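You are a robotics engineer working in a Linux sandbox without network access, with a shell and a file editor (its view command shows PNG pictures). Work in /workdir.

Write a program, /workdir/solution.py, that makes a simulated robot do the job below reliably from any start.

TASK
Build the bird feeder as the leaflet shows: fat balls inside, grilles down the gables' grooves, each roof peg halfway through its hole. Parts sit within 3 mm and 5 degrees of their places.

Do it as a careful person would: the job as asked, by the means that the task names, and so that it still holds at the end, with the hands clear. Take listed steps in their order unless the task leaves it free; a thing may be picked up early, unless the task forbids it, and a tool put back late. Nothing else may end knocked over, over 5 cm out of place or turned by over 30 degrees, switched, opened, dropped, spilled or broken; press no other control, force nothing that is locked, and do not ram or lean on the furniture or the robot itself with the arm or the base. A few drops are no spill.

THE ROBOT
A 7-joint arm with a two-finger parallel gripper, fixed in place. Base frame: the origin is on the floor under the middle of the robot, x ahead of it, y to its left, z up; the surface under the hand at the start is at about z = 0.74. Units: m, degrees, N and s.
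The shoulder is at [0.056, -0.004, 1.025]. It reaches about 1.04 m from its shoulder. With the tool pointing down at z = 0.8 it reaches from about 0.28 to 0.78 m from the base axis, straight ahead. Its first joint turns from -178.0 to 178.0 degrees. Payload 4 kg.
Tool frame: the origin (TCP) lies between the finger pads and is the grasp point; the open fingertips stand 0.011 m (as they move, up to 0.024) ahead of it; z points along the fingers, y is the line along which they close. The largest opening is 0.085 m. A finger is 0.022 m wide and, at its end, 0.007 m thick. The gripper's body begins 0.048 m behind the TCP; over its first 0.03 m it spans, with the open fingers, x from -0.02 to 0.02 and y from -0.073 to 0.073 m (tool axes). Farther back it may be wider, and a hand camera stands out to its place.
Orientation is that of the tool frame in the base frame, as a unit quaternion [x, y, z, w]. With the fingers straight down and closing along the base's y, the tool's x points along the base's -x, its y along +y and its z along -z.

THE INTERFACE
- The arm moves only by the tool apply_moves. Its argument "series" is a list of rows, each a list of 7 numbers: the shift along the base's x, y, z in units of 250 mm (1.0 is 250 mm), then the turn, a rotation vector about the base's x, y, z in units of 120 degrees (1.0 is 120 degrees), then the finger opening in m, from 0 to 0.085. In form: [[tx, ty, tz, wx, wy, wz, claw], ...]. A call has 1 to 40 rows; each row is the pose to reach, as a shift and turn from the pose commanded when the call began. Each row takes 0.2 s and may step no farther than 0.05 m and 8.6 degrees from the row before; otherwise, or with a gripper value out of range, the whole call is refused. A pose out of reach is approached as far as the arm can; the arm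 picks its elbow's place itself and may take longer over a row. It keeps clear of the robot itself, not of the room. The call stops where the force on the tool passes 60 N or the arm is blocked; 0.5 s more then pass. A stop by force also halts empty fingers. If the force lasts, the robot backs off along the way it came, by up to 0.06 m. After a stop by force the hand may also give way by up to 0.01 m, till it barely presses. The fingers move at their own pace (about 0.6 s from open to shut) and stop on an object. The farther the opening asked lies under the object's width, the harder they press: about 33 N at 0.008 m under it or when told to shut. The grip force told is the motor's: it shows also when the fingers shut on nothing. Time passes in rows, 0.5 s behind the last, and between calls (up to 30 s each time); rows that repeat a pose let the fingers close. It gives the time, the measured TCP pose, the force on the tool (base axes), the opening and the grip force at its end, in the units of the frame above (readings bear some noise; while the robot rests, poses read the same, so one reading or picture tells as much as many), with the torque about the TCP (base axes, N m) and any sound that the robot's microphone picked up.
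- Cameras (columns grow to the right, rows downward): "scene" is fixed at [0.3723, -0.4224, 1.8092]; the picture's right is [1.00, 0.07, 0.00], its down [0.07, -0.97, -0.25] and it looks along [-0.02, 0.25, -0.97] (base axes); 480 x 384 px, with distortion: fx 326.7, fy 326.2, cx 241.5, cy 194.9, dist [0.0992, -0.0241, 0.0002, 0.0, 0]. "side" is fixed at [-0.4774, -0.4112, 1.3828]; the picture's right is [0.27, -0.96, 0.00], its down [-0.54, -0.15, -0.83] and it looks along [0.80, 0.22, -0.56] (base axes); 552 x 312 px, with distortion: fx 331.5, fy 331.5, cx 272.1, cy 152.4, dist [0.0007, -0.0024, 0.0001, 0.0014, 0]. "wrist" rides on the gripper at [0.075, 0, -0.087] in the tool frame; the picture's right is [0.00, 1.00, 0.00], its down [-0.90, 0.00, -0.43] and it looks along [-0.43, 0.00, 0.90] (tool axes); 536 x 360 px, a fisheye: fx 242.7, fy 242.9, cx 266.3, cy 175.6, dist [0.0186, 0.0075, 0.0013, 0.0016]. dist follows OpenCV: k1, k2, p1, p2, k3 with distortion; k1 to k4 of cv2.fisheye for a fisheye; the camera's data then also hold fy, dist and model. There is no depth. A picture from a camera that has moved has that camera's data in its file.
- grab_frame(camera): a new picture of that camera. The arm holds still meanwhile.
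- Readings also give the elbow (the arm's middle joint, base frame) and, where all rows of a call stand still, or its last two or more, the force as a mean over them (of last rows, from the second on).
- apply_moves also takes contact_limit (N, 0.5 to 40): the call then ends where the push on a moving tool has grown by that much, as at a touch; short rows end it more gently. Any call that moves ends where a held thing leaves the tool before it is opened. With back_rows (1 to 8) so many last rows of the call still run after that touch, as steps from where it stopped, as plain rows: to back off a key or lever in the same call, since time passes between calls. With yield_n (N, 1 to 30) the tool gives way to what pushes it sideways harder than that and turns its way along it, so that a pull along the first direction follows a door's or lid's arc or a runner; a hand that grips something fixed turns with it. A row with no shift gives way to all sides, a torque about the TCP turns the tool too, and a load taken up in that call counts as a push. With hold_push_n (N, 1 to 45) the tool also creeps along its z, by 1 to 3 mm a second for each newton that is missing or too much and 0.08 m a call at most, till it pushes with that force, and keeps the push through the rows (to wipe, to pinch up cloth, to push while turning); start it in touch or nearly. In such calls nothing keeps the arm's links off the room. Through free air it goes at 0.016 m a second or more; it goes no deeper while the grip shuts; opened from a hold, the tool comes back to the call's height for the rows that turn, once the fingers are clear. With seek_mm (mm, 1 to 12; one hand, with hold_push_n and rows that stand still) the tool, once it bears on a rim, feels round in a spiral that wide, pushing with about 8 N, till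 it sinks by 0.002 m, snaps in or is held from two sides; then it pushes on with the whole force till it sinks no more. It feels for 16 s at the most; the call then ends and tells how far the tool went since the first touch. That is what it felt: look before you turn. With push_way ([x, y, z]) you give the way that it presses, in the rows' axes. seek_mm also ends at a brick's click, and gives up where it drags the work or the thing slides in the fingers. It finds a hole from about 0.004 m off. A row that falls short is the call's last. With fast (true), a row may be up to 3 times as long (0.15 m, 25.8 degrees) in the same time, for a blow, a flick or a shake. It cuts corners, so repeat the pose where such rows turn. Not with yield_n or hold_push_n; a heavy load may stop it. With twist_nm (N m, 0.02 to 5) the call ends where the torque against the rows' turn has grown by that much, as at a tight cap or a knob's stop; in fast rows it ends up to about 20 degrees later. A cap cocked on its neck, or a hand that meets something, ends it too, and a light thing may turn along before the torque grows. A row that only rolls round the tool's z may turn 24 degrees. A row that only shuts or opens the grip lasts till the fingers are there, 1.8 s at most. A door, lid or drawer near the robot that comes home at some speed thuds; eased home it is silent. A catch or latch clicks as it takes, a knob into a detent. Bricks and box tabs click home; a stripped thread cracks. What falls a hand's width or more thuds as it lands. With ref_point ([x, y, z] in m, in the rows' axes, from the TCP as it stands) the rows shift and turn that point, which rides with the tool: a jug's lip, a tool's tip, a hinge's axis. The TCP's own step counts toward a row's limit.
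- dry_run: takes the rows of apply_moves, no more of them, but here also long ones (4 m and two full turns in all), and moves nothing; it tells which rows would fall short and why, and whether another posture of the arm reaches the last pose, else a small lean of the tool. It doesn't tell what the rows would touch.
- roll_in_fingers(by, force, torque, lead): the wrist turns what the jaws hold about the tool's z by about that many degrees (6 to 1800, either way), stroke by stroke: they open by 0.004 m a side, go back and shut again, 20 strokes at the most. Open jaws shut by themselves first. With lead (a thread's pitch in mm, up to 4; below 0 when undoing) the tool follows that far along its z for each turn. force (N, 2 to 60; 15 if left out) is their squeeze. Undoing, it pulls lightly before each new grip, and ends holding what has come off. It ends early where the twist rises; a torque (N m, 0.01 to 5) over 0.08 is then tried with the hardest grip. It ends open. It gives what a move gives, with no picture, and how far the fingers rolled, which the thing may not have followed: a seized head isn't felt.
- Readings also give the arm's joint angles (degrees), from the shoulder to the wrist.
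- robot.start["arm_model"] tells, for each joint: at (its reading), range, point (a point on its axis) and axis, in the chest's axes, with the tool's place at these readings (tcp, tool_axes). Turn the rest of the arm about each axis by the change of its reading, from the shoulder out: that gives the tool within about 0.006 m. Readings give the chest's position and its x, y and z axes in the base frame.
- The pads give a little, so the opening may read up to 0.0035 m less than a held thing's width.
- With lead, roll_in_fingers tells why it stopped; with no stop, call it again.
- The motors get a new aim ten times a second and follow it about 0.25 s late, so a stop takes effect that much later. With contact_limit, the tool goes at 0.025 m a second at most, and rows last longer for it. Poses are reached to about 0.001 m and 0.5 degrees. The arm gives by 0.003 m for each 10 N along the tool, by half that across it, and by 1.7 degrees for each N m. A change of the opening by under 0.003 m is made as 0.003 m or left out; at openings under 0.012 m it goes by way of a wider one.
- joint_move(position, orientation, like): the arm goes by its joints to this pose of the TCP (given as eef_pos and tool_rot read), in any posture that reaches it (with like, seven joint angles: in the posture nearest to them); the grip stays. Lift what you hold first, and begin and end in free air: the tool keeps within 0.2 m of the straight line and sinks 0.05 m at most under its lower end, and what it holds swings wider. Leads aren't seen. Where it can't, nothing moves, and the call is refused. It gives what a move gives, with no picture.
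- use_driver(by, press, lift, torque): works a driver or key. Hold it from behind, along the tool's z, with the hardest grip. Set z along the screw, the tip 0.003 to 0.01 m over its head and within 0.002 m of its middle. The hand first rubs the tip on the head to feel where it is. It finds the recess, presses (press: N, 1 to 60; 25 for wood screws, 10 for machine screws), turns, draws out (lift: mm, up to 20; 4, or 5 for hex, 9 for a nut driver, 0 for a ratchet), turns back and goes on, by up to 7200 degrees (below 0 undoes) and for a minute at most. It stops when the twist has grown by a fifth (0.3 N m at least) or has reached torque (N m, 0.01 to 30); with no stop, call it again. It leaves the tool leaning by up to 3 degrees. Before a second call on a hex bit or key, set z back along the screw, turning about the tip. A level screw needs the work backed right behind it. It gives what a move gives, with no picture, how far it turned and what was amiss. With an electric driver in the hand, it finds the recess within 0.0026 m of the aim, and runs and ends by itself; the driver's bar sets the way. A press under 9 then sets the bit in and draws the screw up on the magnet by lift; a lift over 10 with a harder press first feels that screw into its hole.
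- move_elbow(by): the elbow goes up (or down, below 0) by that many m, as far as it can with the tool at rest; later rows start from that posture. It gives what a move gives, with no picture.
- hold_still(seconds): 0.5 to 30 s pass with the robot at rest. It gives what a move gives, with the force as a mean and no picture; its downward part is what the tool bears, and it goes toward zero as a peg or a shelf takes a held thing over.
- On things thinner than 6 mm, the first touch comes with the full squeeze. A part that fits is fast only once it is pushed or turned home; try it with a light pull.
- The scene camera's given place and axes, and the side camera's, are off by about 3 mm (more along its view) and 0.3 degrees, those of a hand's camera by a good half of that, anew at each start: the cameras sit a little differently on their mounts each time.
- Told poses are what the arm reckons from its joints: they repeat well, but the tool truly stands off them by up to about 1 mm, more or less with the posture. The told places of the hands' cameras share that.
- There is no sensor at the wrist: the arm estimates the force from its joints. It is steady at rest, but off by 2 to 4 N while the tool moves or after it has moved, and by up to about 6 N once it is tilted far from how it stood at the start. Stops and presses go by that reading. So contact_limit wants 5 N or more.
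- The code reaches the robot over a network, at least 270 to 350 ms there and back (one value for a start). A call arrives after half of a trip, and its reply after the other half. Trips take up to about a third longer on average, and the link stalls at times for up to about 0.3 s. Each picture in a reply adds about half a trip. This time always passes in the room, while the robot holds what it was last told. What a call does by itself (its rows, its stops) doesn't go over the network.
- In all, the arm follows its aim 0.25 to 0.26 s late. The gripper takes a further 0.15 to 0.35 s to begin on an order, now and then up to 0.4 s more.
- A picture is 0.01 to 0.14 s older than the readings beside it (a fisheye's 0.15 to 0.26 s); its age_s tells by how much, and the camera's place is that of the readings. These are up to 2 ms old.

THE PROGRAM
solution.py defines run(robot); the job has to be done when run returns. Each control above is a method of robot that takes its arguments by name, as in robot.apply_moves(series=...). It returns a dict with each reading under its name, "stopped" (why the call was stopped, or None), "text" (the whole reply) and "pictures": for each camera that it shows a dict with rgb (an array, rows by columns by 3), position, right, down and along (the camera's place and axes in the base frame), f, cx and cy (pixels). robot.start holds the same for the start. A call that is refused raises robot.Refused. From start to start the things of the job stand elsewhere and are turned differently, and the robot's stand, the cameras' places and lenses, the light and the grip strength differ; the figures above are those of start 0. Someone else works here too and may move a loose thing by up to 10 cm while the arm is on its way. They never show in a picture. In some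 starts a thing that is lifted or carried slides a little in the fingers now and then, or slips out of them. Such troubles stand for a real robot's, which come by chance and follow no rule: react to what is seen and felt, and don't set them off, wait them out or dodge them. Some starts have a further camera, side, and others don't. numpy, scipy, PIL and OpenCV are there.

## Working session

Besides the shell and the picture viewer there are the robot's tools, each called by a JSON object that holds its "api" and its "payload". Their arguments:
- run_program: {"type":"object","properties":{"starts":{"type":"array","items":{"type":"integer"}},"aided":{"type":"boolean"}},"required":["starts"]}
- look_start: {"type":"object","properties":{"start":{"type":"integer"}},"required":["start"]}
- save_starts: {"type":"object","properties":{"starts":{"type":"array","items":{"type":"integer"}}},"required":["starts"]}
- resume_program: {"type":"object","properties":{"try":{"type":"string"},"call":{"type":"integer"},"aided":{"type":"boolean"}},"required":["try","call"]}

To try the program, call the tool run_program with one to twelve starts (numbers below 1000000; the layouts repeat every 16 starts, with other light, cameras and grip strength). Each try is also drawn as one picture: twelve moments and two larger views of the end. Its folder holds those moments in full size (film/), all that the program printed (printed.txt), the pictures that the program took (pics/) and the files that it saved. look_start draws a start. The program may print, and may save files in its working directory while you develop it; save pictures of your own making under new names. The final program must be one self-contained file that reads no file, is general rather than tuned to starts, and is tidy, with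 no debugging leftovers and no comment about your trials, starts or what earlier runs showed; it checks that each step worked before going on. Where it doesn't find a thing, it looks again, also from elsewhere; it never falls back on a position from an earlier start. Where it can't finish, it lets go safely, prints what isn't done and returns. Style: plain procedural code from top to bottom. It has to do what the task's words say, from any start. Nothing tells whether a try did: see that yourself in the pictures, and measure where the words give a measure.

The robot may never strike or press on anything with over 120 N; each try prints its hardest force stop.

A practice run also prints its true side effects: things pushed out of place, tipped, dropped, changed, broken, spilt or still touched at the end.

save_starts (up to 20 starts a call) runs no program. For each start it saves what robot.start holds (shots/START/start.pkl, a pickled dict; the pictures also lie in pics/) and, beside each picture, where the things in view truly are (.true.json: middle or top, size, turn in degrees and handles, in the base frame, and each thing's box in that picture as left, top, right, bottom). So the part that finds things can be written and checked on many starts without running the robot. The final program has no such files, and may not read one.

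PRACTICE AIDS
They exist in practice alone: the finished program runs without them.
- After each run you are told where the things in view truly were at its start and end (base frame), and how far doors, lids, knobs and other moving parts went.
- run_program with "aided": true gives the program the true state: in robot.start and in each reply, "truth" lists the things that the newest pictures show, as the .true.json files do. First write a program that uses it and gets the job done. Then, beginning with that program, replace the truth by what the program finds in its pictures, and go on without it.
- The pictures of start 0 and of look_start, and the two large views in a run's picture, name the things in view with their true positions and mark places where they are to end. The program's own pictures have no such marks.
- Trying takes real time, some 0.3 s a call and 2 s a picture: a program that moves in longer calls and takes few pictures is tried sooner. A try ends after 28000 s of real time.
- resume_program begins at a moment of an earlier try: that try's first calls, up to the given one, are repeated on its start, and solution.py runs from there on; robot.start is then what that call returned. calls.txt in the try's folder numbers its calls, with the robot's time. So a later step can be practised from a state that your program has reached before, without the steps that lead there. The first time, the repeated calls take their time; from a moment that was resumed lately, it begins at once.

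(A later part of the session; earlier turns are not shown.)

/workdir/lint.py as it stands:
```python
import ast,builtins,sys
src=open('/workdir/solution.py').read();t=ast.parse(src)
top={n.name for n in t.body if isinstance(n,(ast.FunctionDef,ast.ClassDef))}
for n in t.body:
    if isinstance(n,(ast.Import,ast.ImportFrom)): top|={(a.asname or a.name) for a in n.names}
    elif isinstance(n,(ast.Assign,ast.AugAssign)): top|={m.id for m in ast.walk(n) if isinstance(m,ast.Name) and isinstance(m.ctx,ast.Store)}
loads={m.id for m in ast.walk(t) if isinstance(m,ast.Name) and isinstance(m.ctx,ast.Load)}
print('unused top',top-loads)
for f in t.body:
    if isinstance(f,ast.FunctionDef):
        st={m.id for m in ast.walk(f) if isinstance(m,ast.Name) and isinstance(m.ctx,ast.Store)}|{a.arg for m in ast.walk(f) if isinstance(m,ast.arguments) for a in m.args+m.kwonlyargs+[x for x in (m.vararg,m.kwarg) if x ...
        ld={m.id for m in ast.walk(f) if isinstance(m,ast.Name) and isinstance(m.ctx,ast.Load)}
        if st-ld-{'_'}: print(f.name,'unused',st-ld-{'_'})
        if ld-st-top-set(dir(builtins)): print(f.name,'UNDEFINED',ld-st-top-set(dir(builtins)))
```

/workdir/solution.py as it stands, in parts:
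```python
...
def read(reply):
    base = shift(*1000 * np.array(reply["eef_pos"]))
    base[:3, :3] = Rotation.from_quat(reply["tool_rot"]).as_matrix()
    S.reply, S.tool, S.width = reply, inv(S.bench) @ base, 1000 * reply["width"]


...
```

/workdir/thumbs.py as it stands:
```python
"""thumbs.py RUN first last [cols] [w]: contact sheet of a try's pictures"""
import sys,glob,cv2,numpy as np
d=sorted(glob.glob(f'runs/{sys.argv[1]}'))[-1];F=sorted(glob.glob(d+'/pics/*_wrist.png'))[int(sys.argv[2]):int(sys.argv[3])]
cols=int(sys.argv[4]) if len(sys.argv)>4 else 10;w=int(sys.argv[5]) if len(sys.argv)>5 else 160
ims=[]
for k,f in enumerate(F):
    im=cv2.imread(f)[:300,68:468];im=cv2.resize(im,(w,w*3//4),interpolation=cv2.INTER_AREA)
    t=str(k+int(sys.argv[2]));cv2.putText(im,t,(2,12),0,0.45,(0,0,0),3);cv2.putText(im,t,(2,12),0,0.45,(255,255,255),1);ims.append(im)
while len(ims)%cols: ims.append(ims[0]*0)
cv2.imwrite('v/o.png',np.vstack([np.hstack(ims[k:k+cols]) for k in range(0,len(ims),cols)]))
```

View /workdir/v/s6008.png

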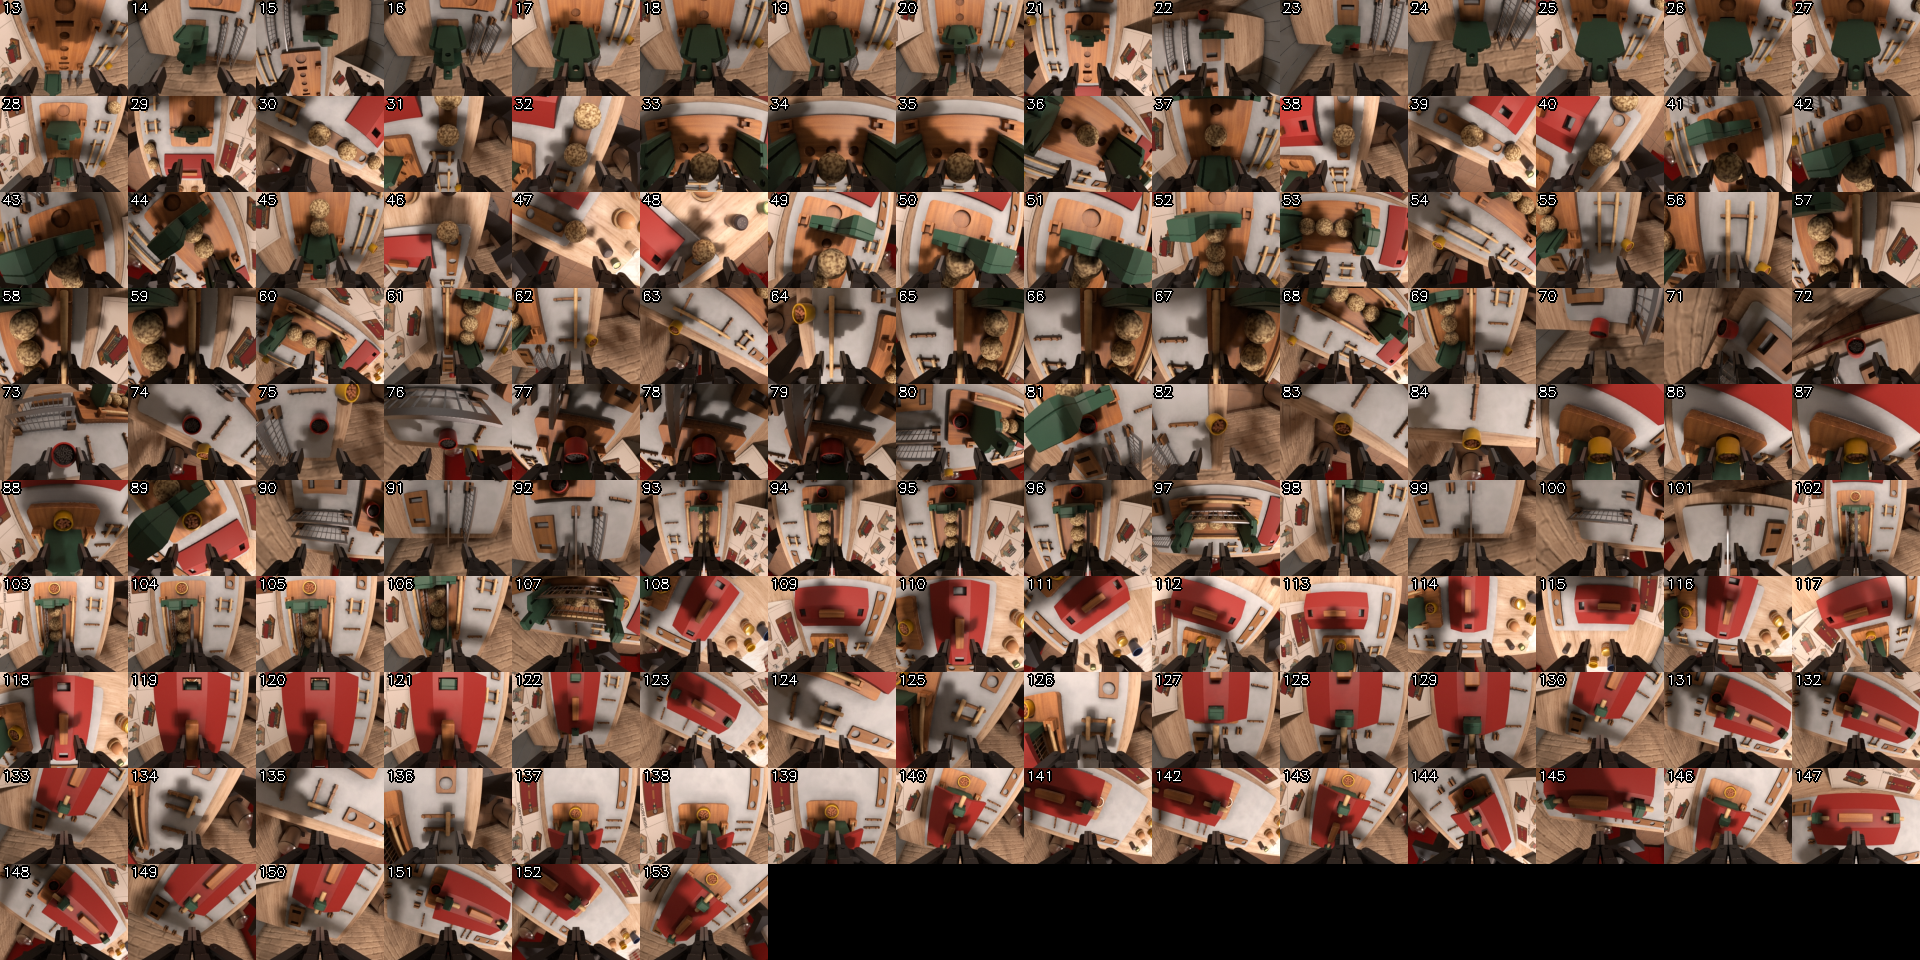

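View /workdir/v/s6013.png

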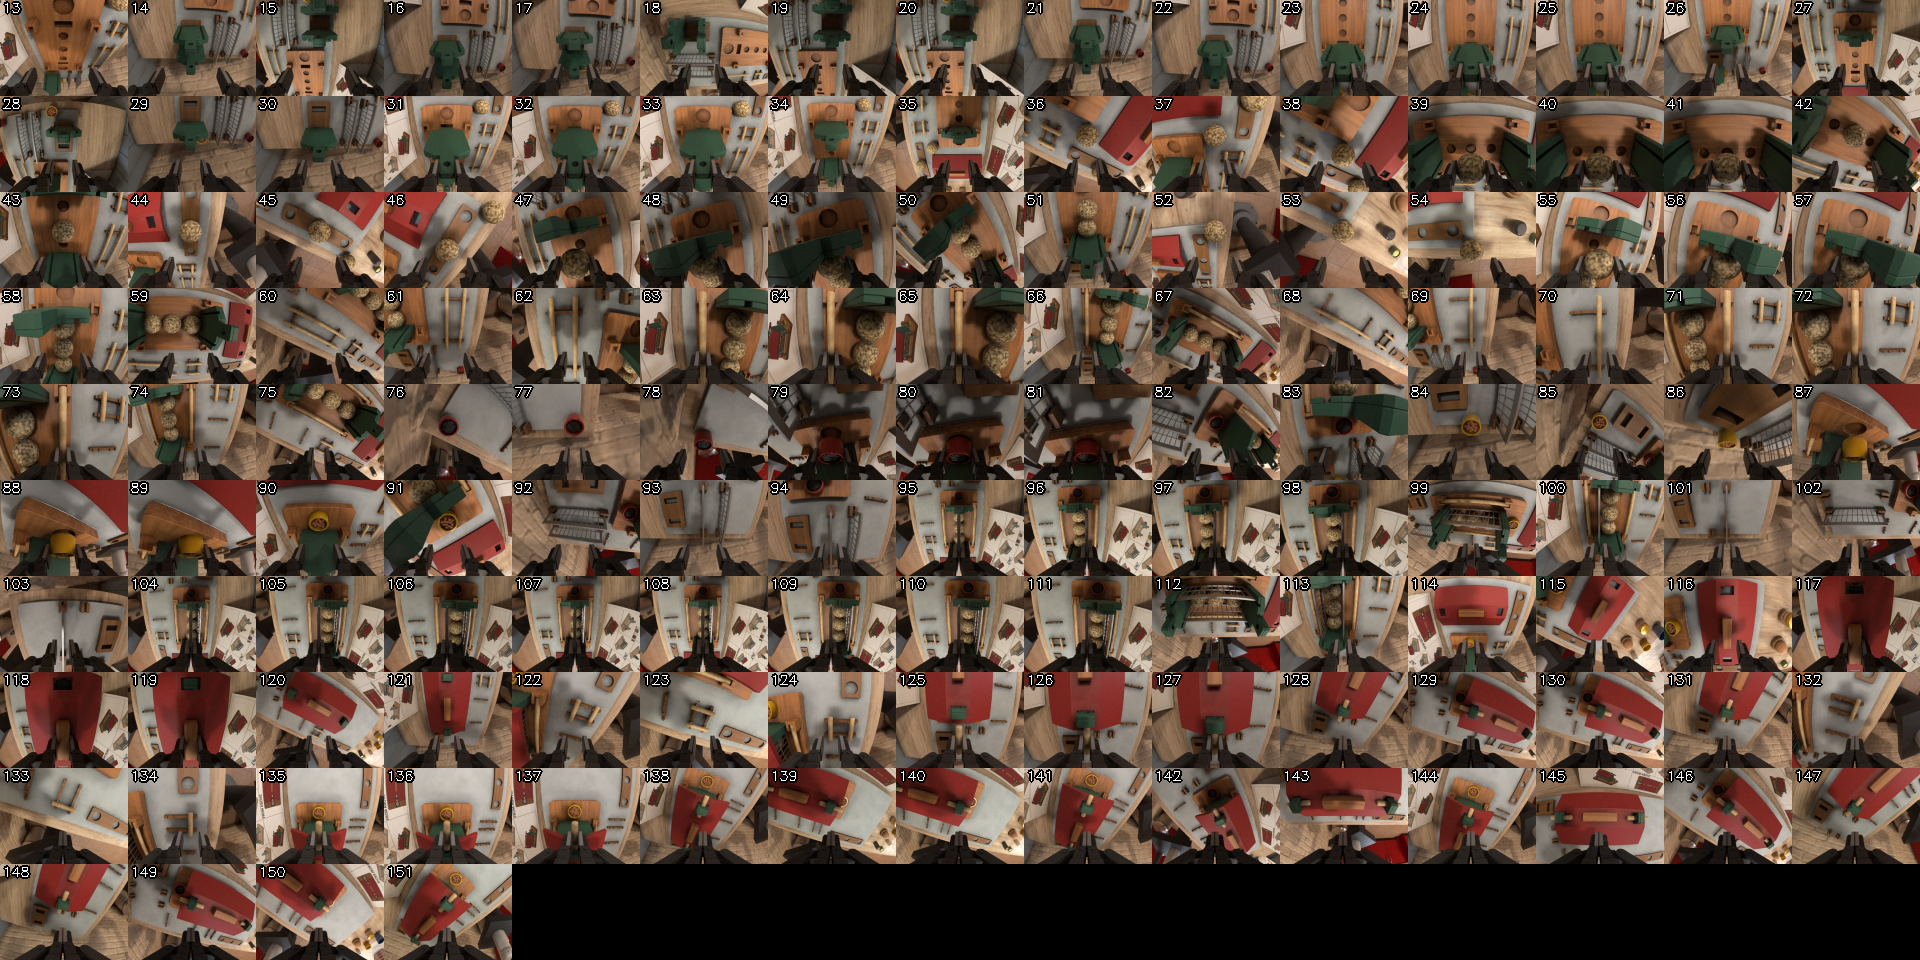

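View /workdir/v/s6015.png

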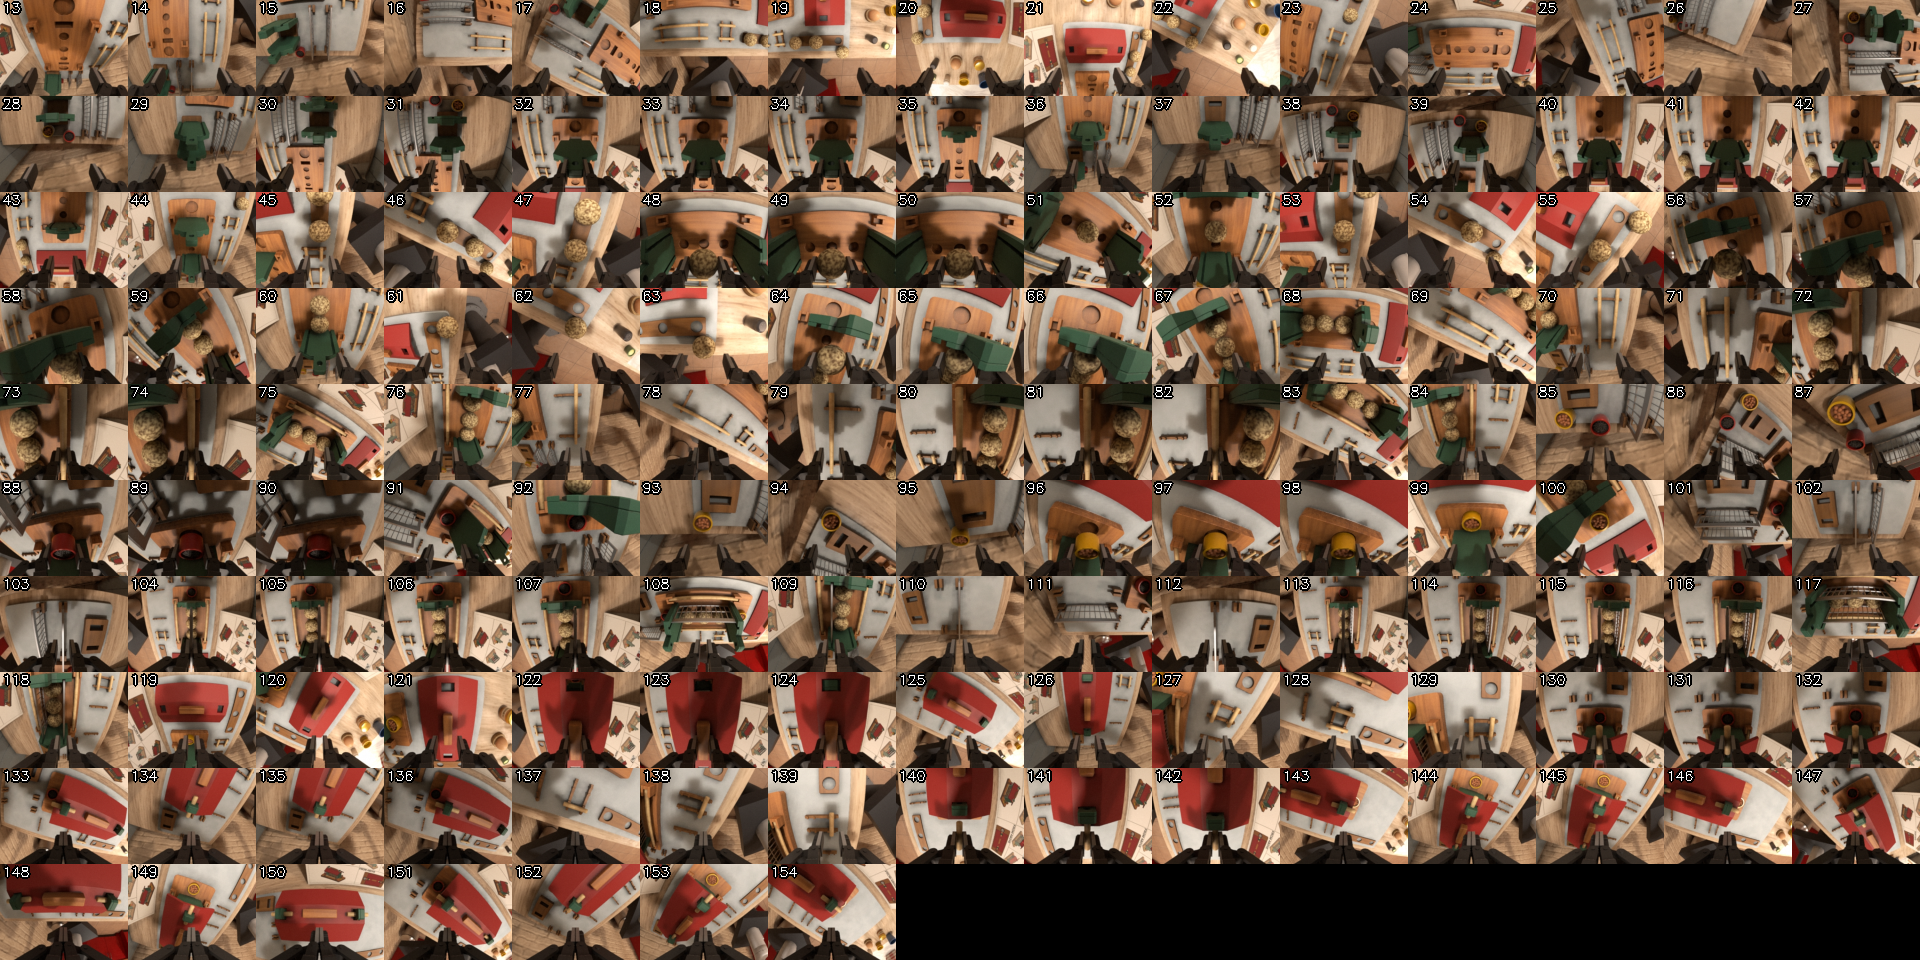

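View /workdir/v/s6019.png

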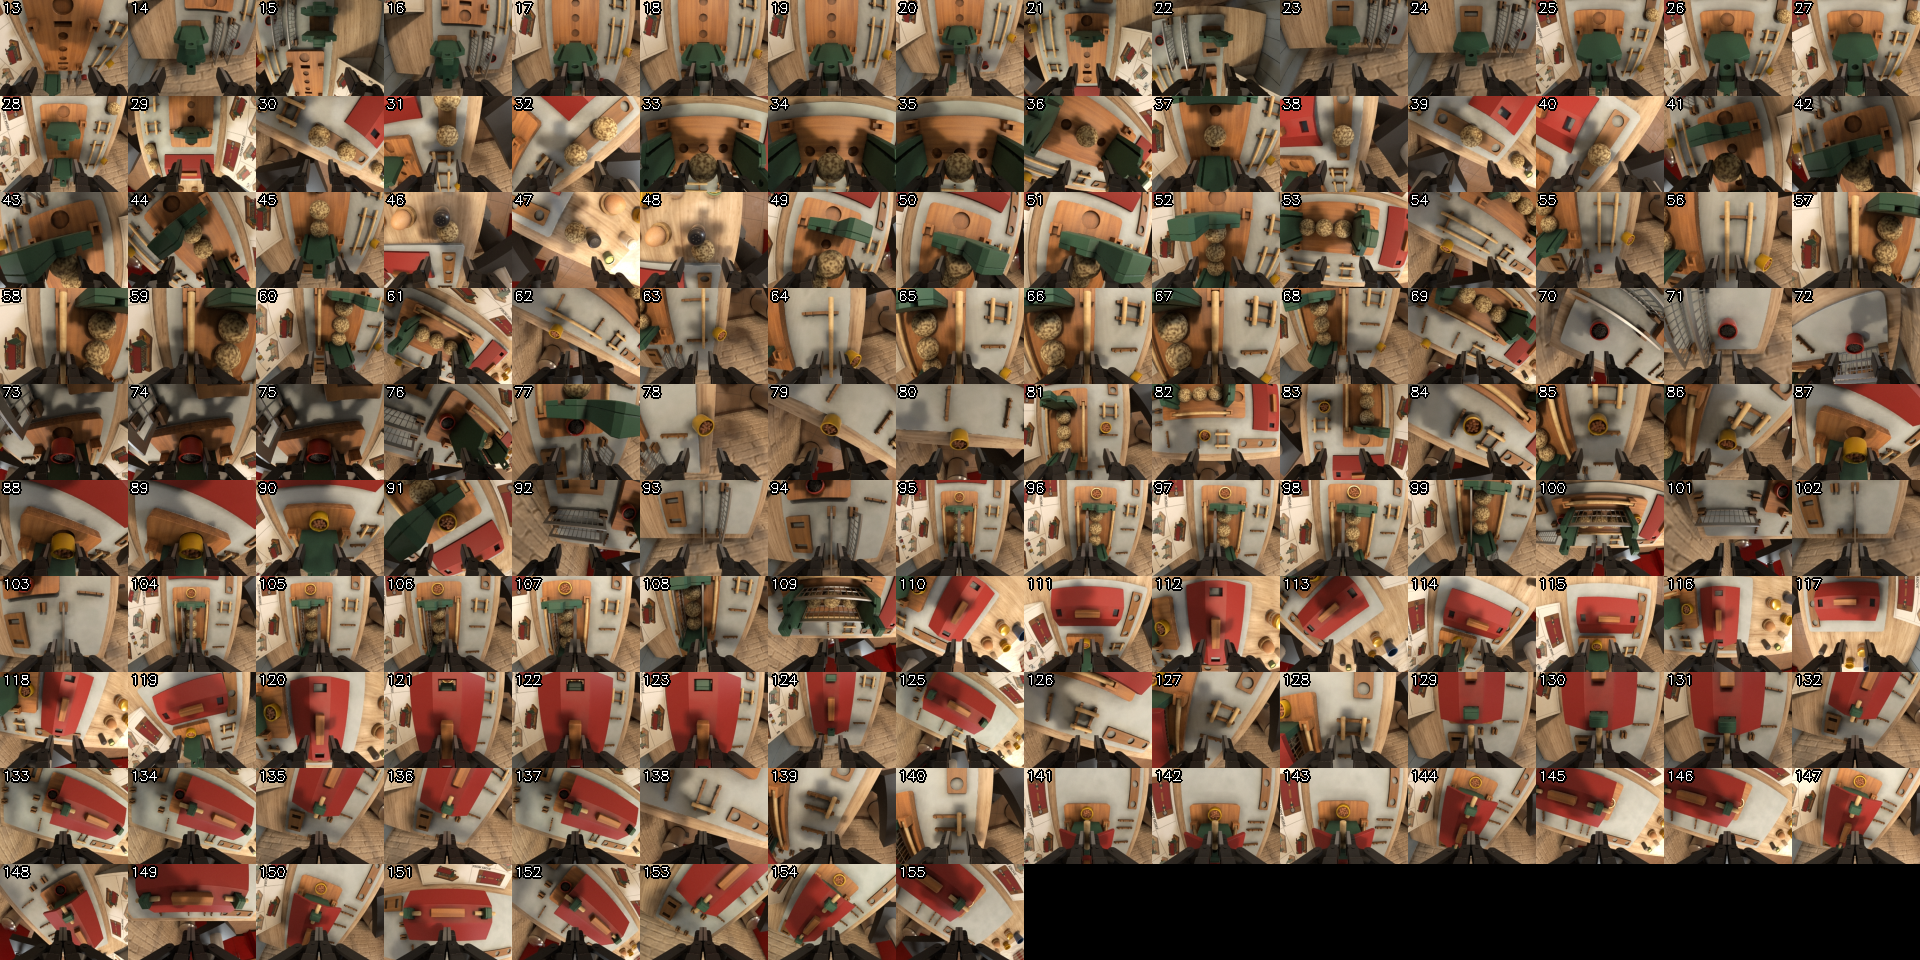

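View /workdir/v/s6011.png

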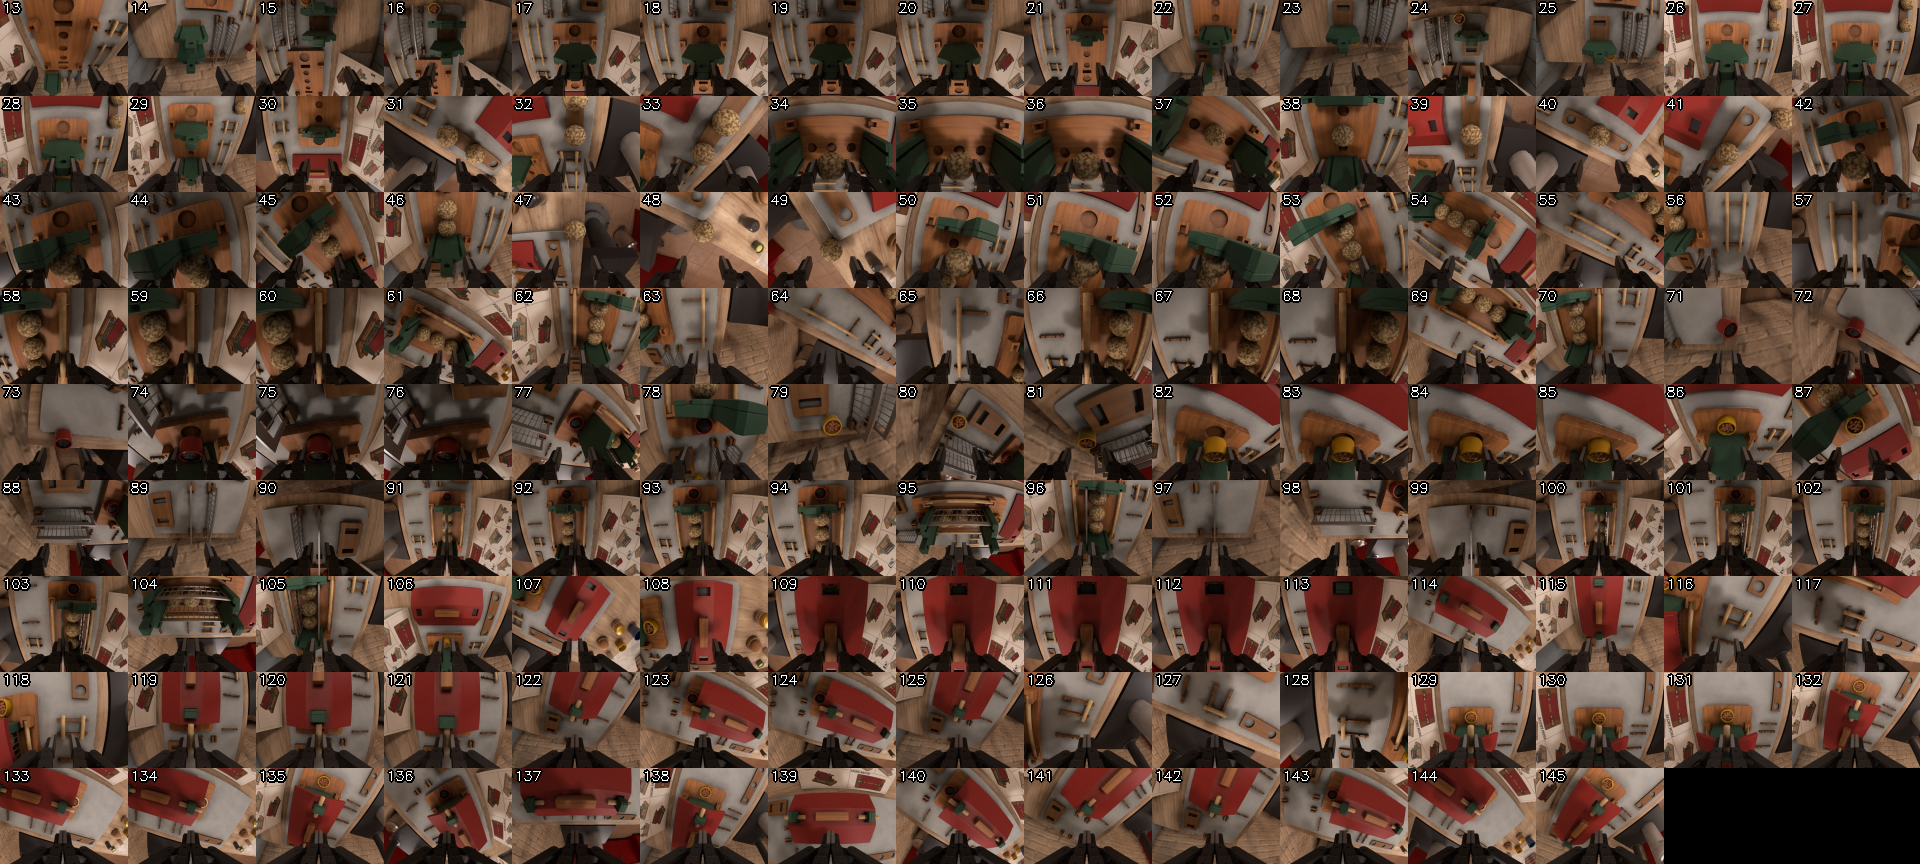

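```bash
cd /workdir && python - <<'E'
import cv2,numpy as np,glob
ims=[]
for s,ks in ((6019,(80,81,84,90)),(6013,(14,16,17,22))):
    F=sorted(glob.glob(f'runs/045_start{s}/pics/*_wrist.png'))
    L=open(f'runs/045_start{s}/calls.txt').read().splitlines();G=[i for i,l in enumerate(L) if 'grab' in l]
    k=80 if s==6019 else 16
    print(s,' | '.join(L[G[k-1]:G[k]+1]))
    for k in ks:
        im=cv2.imread(F[k])[:300,48:488].copy();cv2.putText(im,f'{s} {k}',(2,18),0,0.6,(255,255,255),2);ims.append(im)
cv2.imwrite('v/o.png',np.vstack([np.hstack(ims[k:k+4]) for k in (0,4)]))
E
grep -nE "open\(|pickle|truth|note\(|checkpoint|imwrite|TODO|debug|start [0-9]|trial" solution.py; grep -n "print(" solution.py; sed -n 1,19p solution.py; python lint.py; cmp solution.py solution_045.py && echo same
```

```text
6019 274 558.8 s grab_frame | 275 561.8 s apply_moves | 276 563.8 s apply_moves | 277 565.0 s apply_moves | 278 567.0 s apply_moves | 279 571.0 s apply_moves | 280 572.8 s apply_moves | 281 573.8 s apply_moves | 282 577.0 s apply_moves | 283 577.3 s grab_frame
6013 36 107.5 s grab_frame | 37 110.7 s apply_moves | 38 112.3 s apply_moves | 39 113.6 s apply_moves | 40 115.7 s apply_moves | 41 116.7 s apply_moves | 42 118.7 s apply_moves | 43 120.4 s apply_moves | 44 122.5 s apply_moves | 45 124.1 s move_elbow | 46 124.5 s grab_frame
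1763:        print("The feeder is built.")
1765:        print(f"Stopped: {error}. Not done:", ", ".join(kind.name for kind, _ in steps) or "the last check")
"""Builds the bird feeder in the leaflet's order, guided by the wrist camera.

Lengths are in mm, angles in degrees, poses are 4 x 4 matrices. Work is done in the bench frame:
its origin is the middle of the feeder floor's top, x runs along the floor and y toward the leaflet.
"""
from itertools import islice, product
from types import SimpleNamespace as Record

import cv2
import numpy as np
from numpy.linalg import inv, norm
from scipy.spatial import ConvexHull
from scipy.spatial.transform import Rotation

X, Y, Z = np.eye(3)
TABLE, BOARD = -36.0, -24.0
S = Record()


unused top {'run'}
same
```

View /workdir/v/o.png

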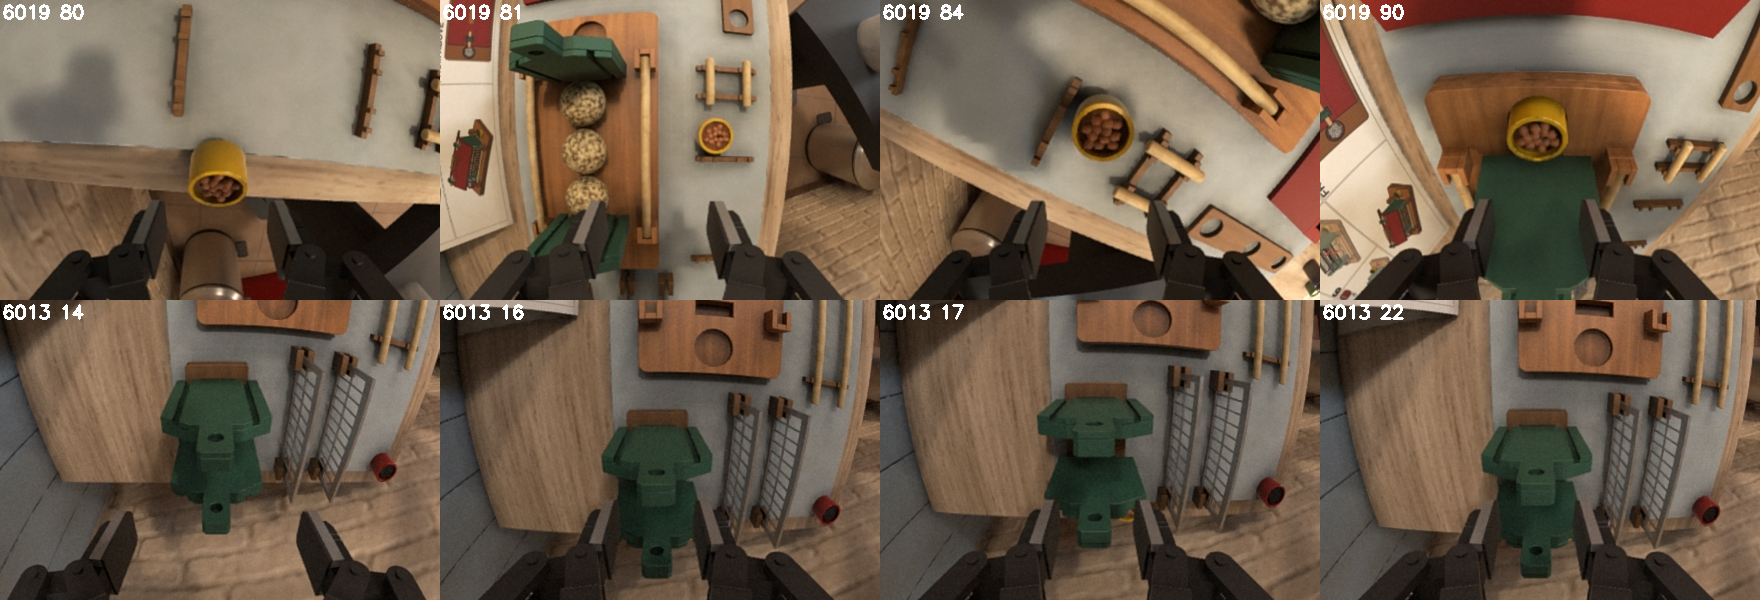

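```bash
cd /workdir && python - <<'E'
import glob,json,numpy as np
for s in range(6008,6020):
    F=sorted(glob.glob(f'runs/045_start{s}/pics/*_wrist.json'))
    L=open(f'runs/045_start{s}/calls.txt').read().splitlines();G=[i for i,l in enumerate(L) if 'grab' in l]
    print(s,len(F),len(L))
    for k in {6008:(110,118),6019:(112,120)}.get(s,()):
        print('   ',k,' | '.join(x.replace('apply_moves','m') for x in L[G[k-1]:G[k]+1]))
E
python - <<'E'
import cv2,numpy as np,glob
ims=[]
for s,ks in ((6008,(109,110,111,118)),(6019,(111,112,113,120))):
    F=sorted(glob.glob(f'/workdir/runs/045_start{s}/pics/*_wrist.png'))
    for k in ks:
        im=cv2.imread(F[k])[:300,48:488].copy();cv2.putText(im,f'{s} {k}',(2,18),0,0.6,(255,255,255),2);ims.append(im)
cv2.imwrite('/workdir/v/r.png',np.vstack([np.hstack(ims[k:k+4]) for k in (0,4)]))
E
cd /workdir; for s in 6009 6017; do python thumbs.py 045_start$s 13 160 15 128; cp v/o.png v/s$s.png; done
```

```text
6008 154 575
    110 417 869.5 s grab_frame | 418 872.5 s m | 419 874.3 s m | 420 877.2 s m | 421 879.9 s m | 422 880.2 s grab_frame
    118 437 925.2 s grab_frame | 438 928.3 s m | 439 929.9 s m | 440 931.1 s m | 441 933.2 s m | 442 938.4 s m | 443 940.4 s m | 444 940.7 s grab_frame
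6009 147 577
6010 142 518
6011 146 623
6012 140 526
6013 152 555
6014 142 530
6015 155 550
6016 142 531
6017 146 524
6018 142 518
6019 156 561
    112 393 819.8 s grab_frame | 394 822.7 s m | 395 824.7 s m | 396 827.5 s m | 397 830.2 s m | 398 830.6 s grab_frame
    120 415 878.8 s grab_frame | 416 881.8 s m | 417 883.2 s m | 418 884.4 s m | 419 886.4 s m | 420 891.5 s m | 421 893.3 s m | 422 893.6 s grab_frame
```

View /workdir/v/r.png

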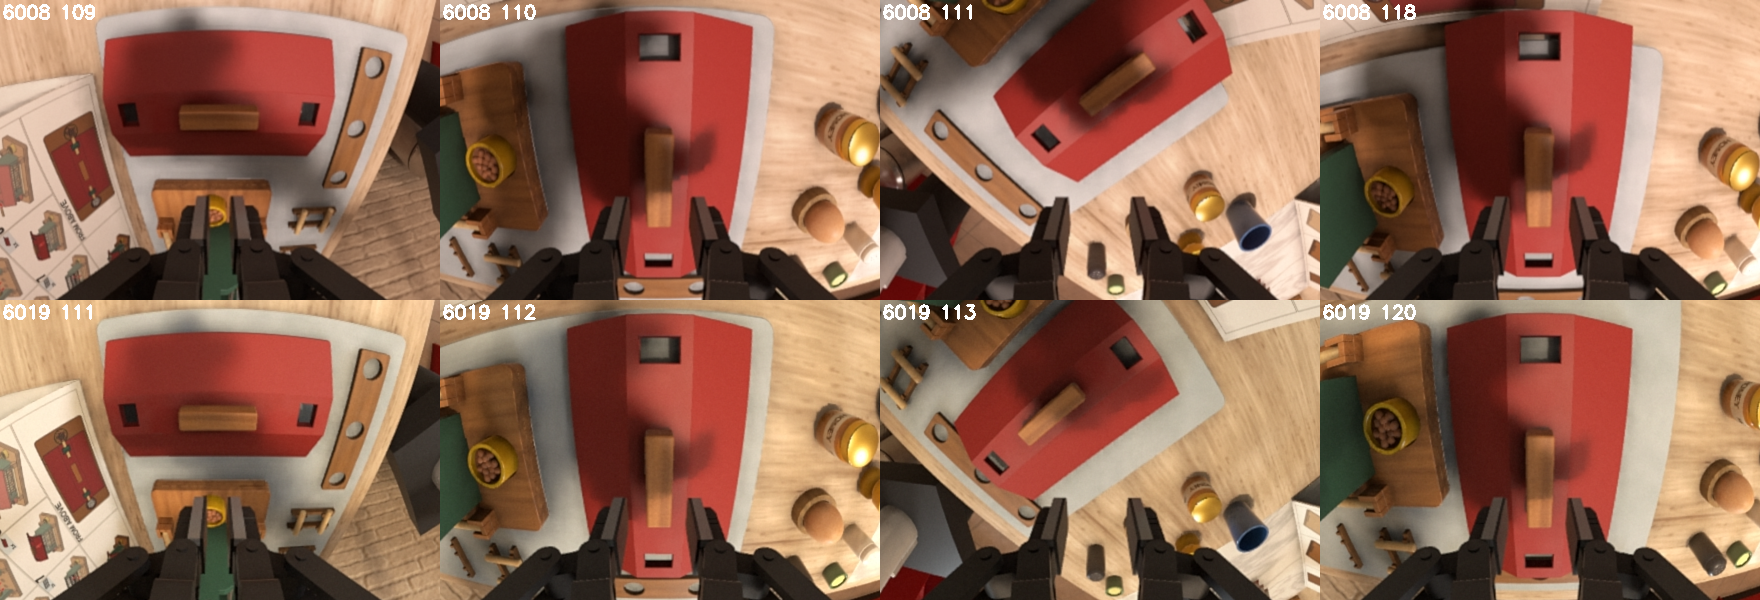

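View /workdir/v/s6009.png

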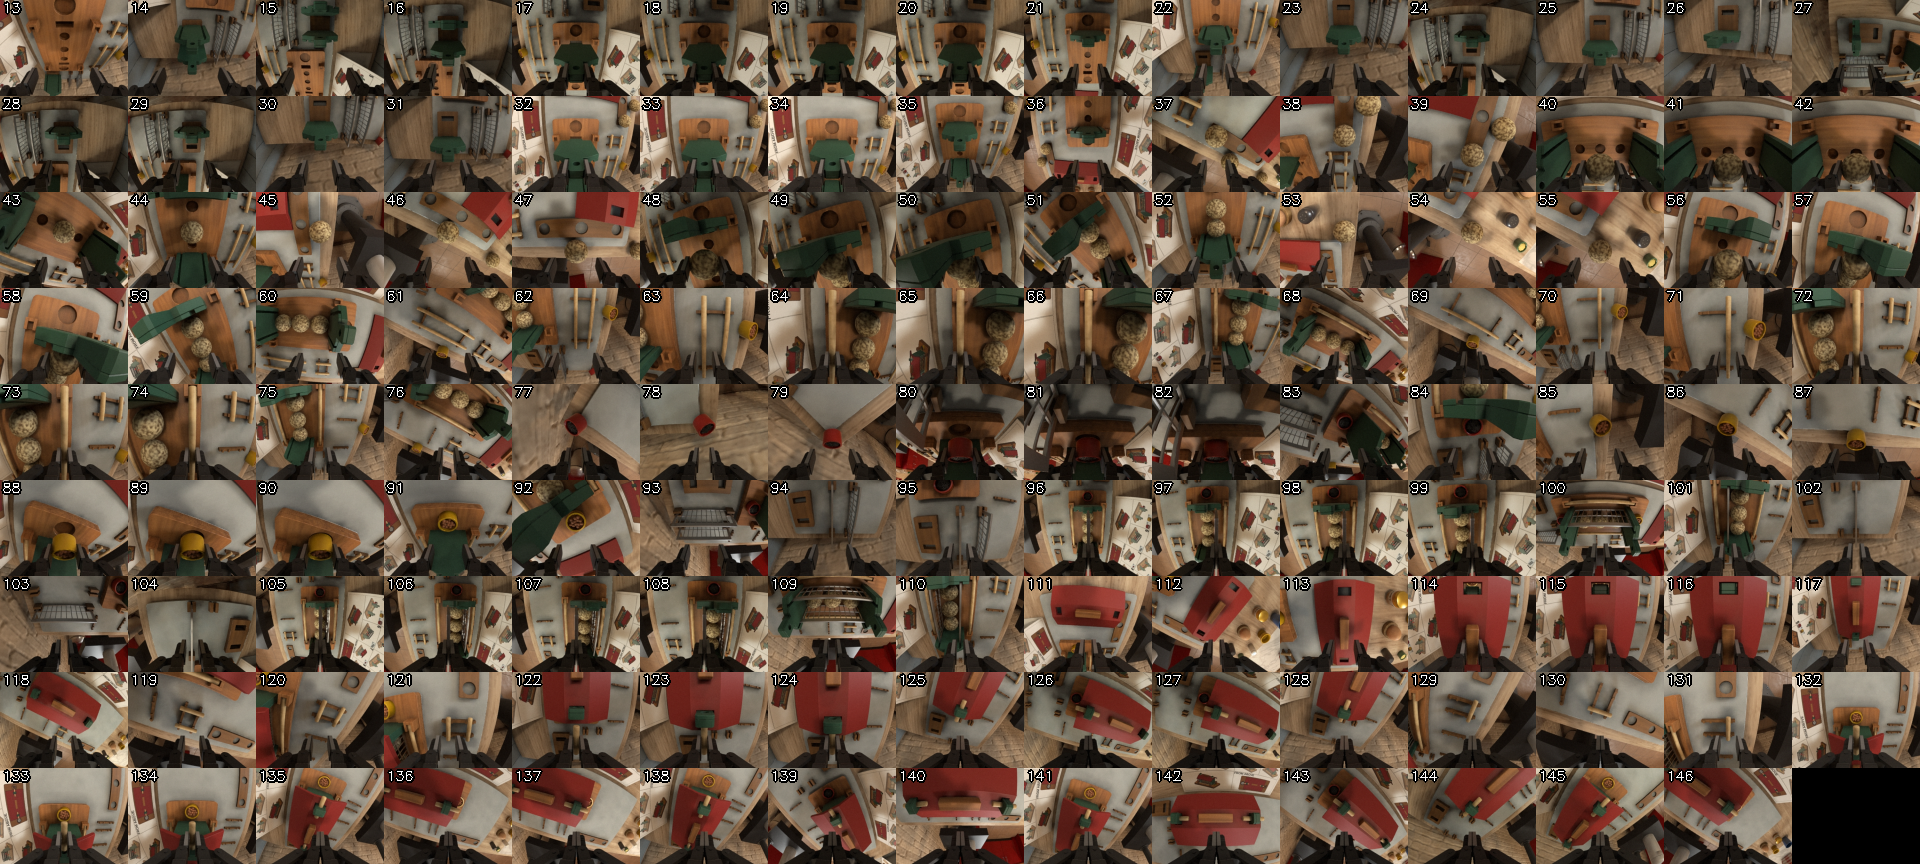

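View /workdir/v/s6017.png

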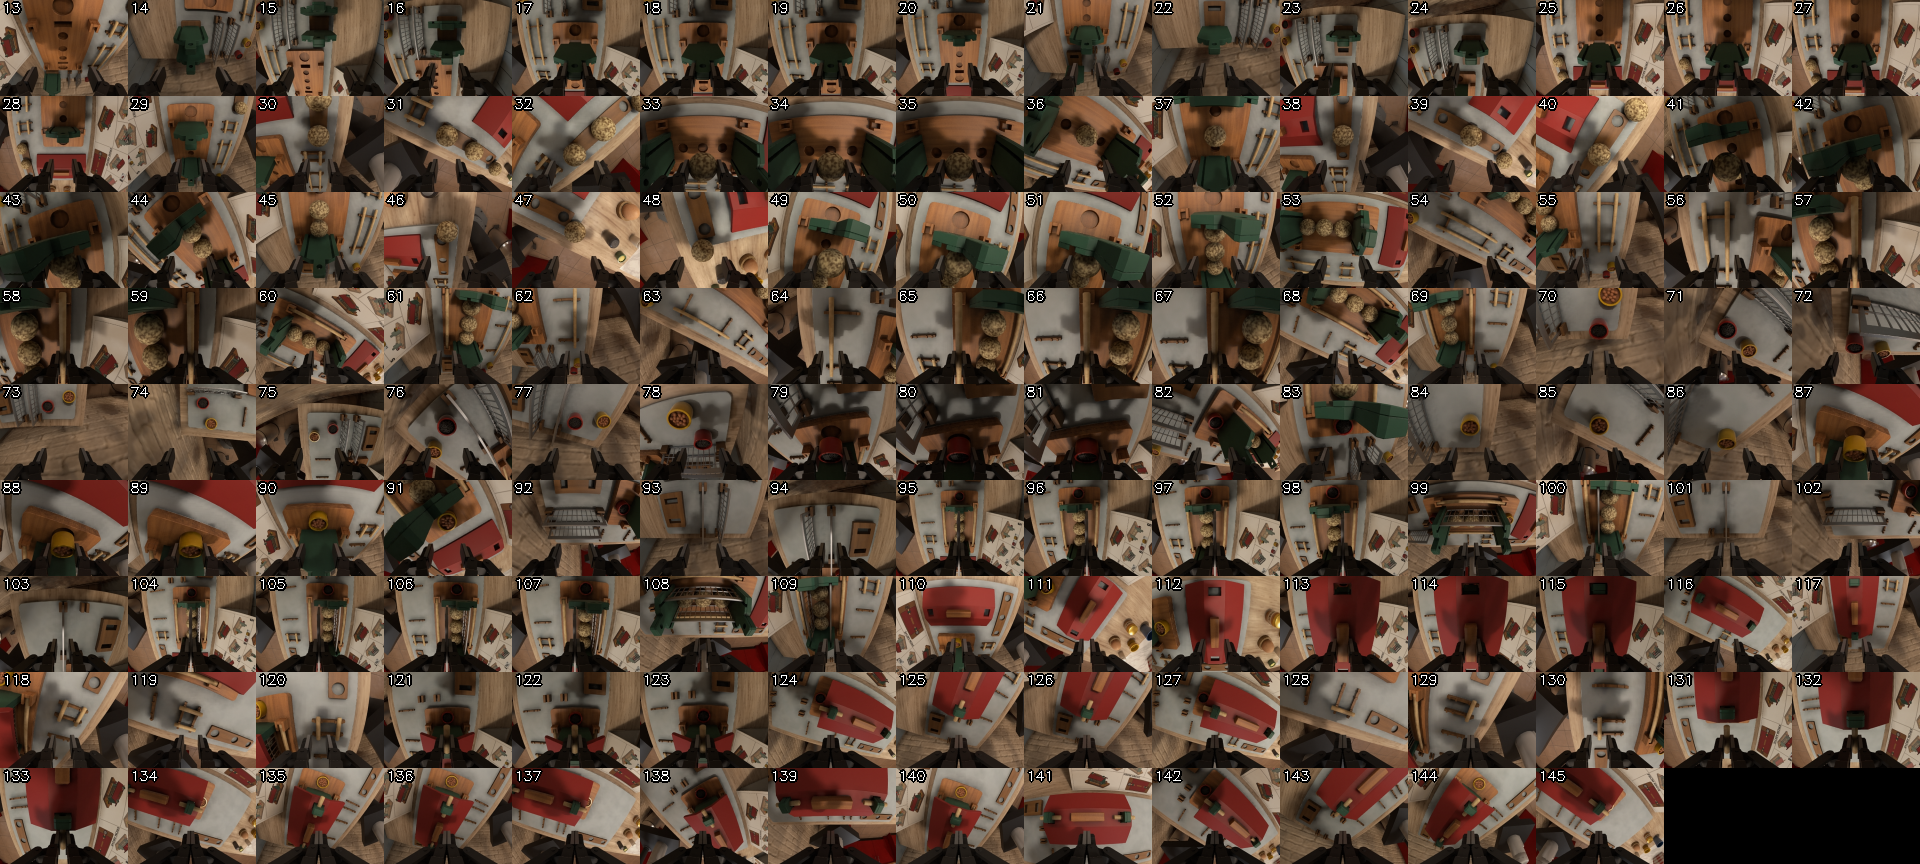

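```bash
cd /workdir && python - <<'E'
for s,k in ((6009,25),(6017,72)):
    L=open(f'runs/045_start{s}/calls.txt').read().splitlines();G=[i for i,l in enumerate(L) if 'grab' in l]
    print(s,k,' | '.join(x.replace('apply_moves','m') for x in L[G[k-1]:G[k]+1]))
E
cmp solution.py solution_045.py && echo "solution.py is the tested file"
```

```text
6009 25 99 206.6 s grab_frame | 100 209.8 s m | 101 211.3 s m | 102 212.5 s m | 103 214.5 s m | 104 216.6 s m | 105 218.3 s m | 106 220.8 s m | 107 222.2 s move_elbow | 108 222.5 s grab_frame
6017 72 245 507.4 s grab_frame | 246 510.4 s m | 247 511.9 s m | 248 513.1 s m | 249 514.7 s m | 250 515.9 s m | 251 518.1 s m | 252 521.0 s m | 253 525.6 s m | 254 525.9 s grab_frame
solution.py is the tested file
```

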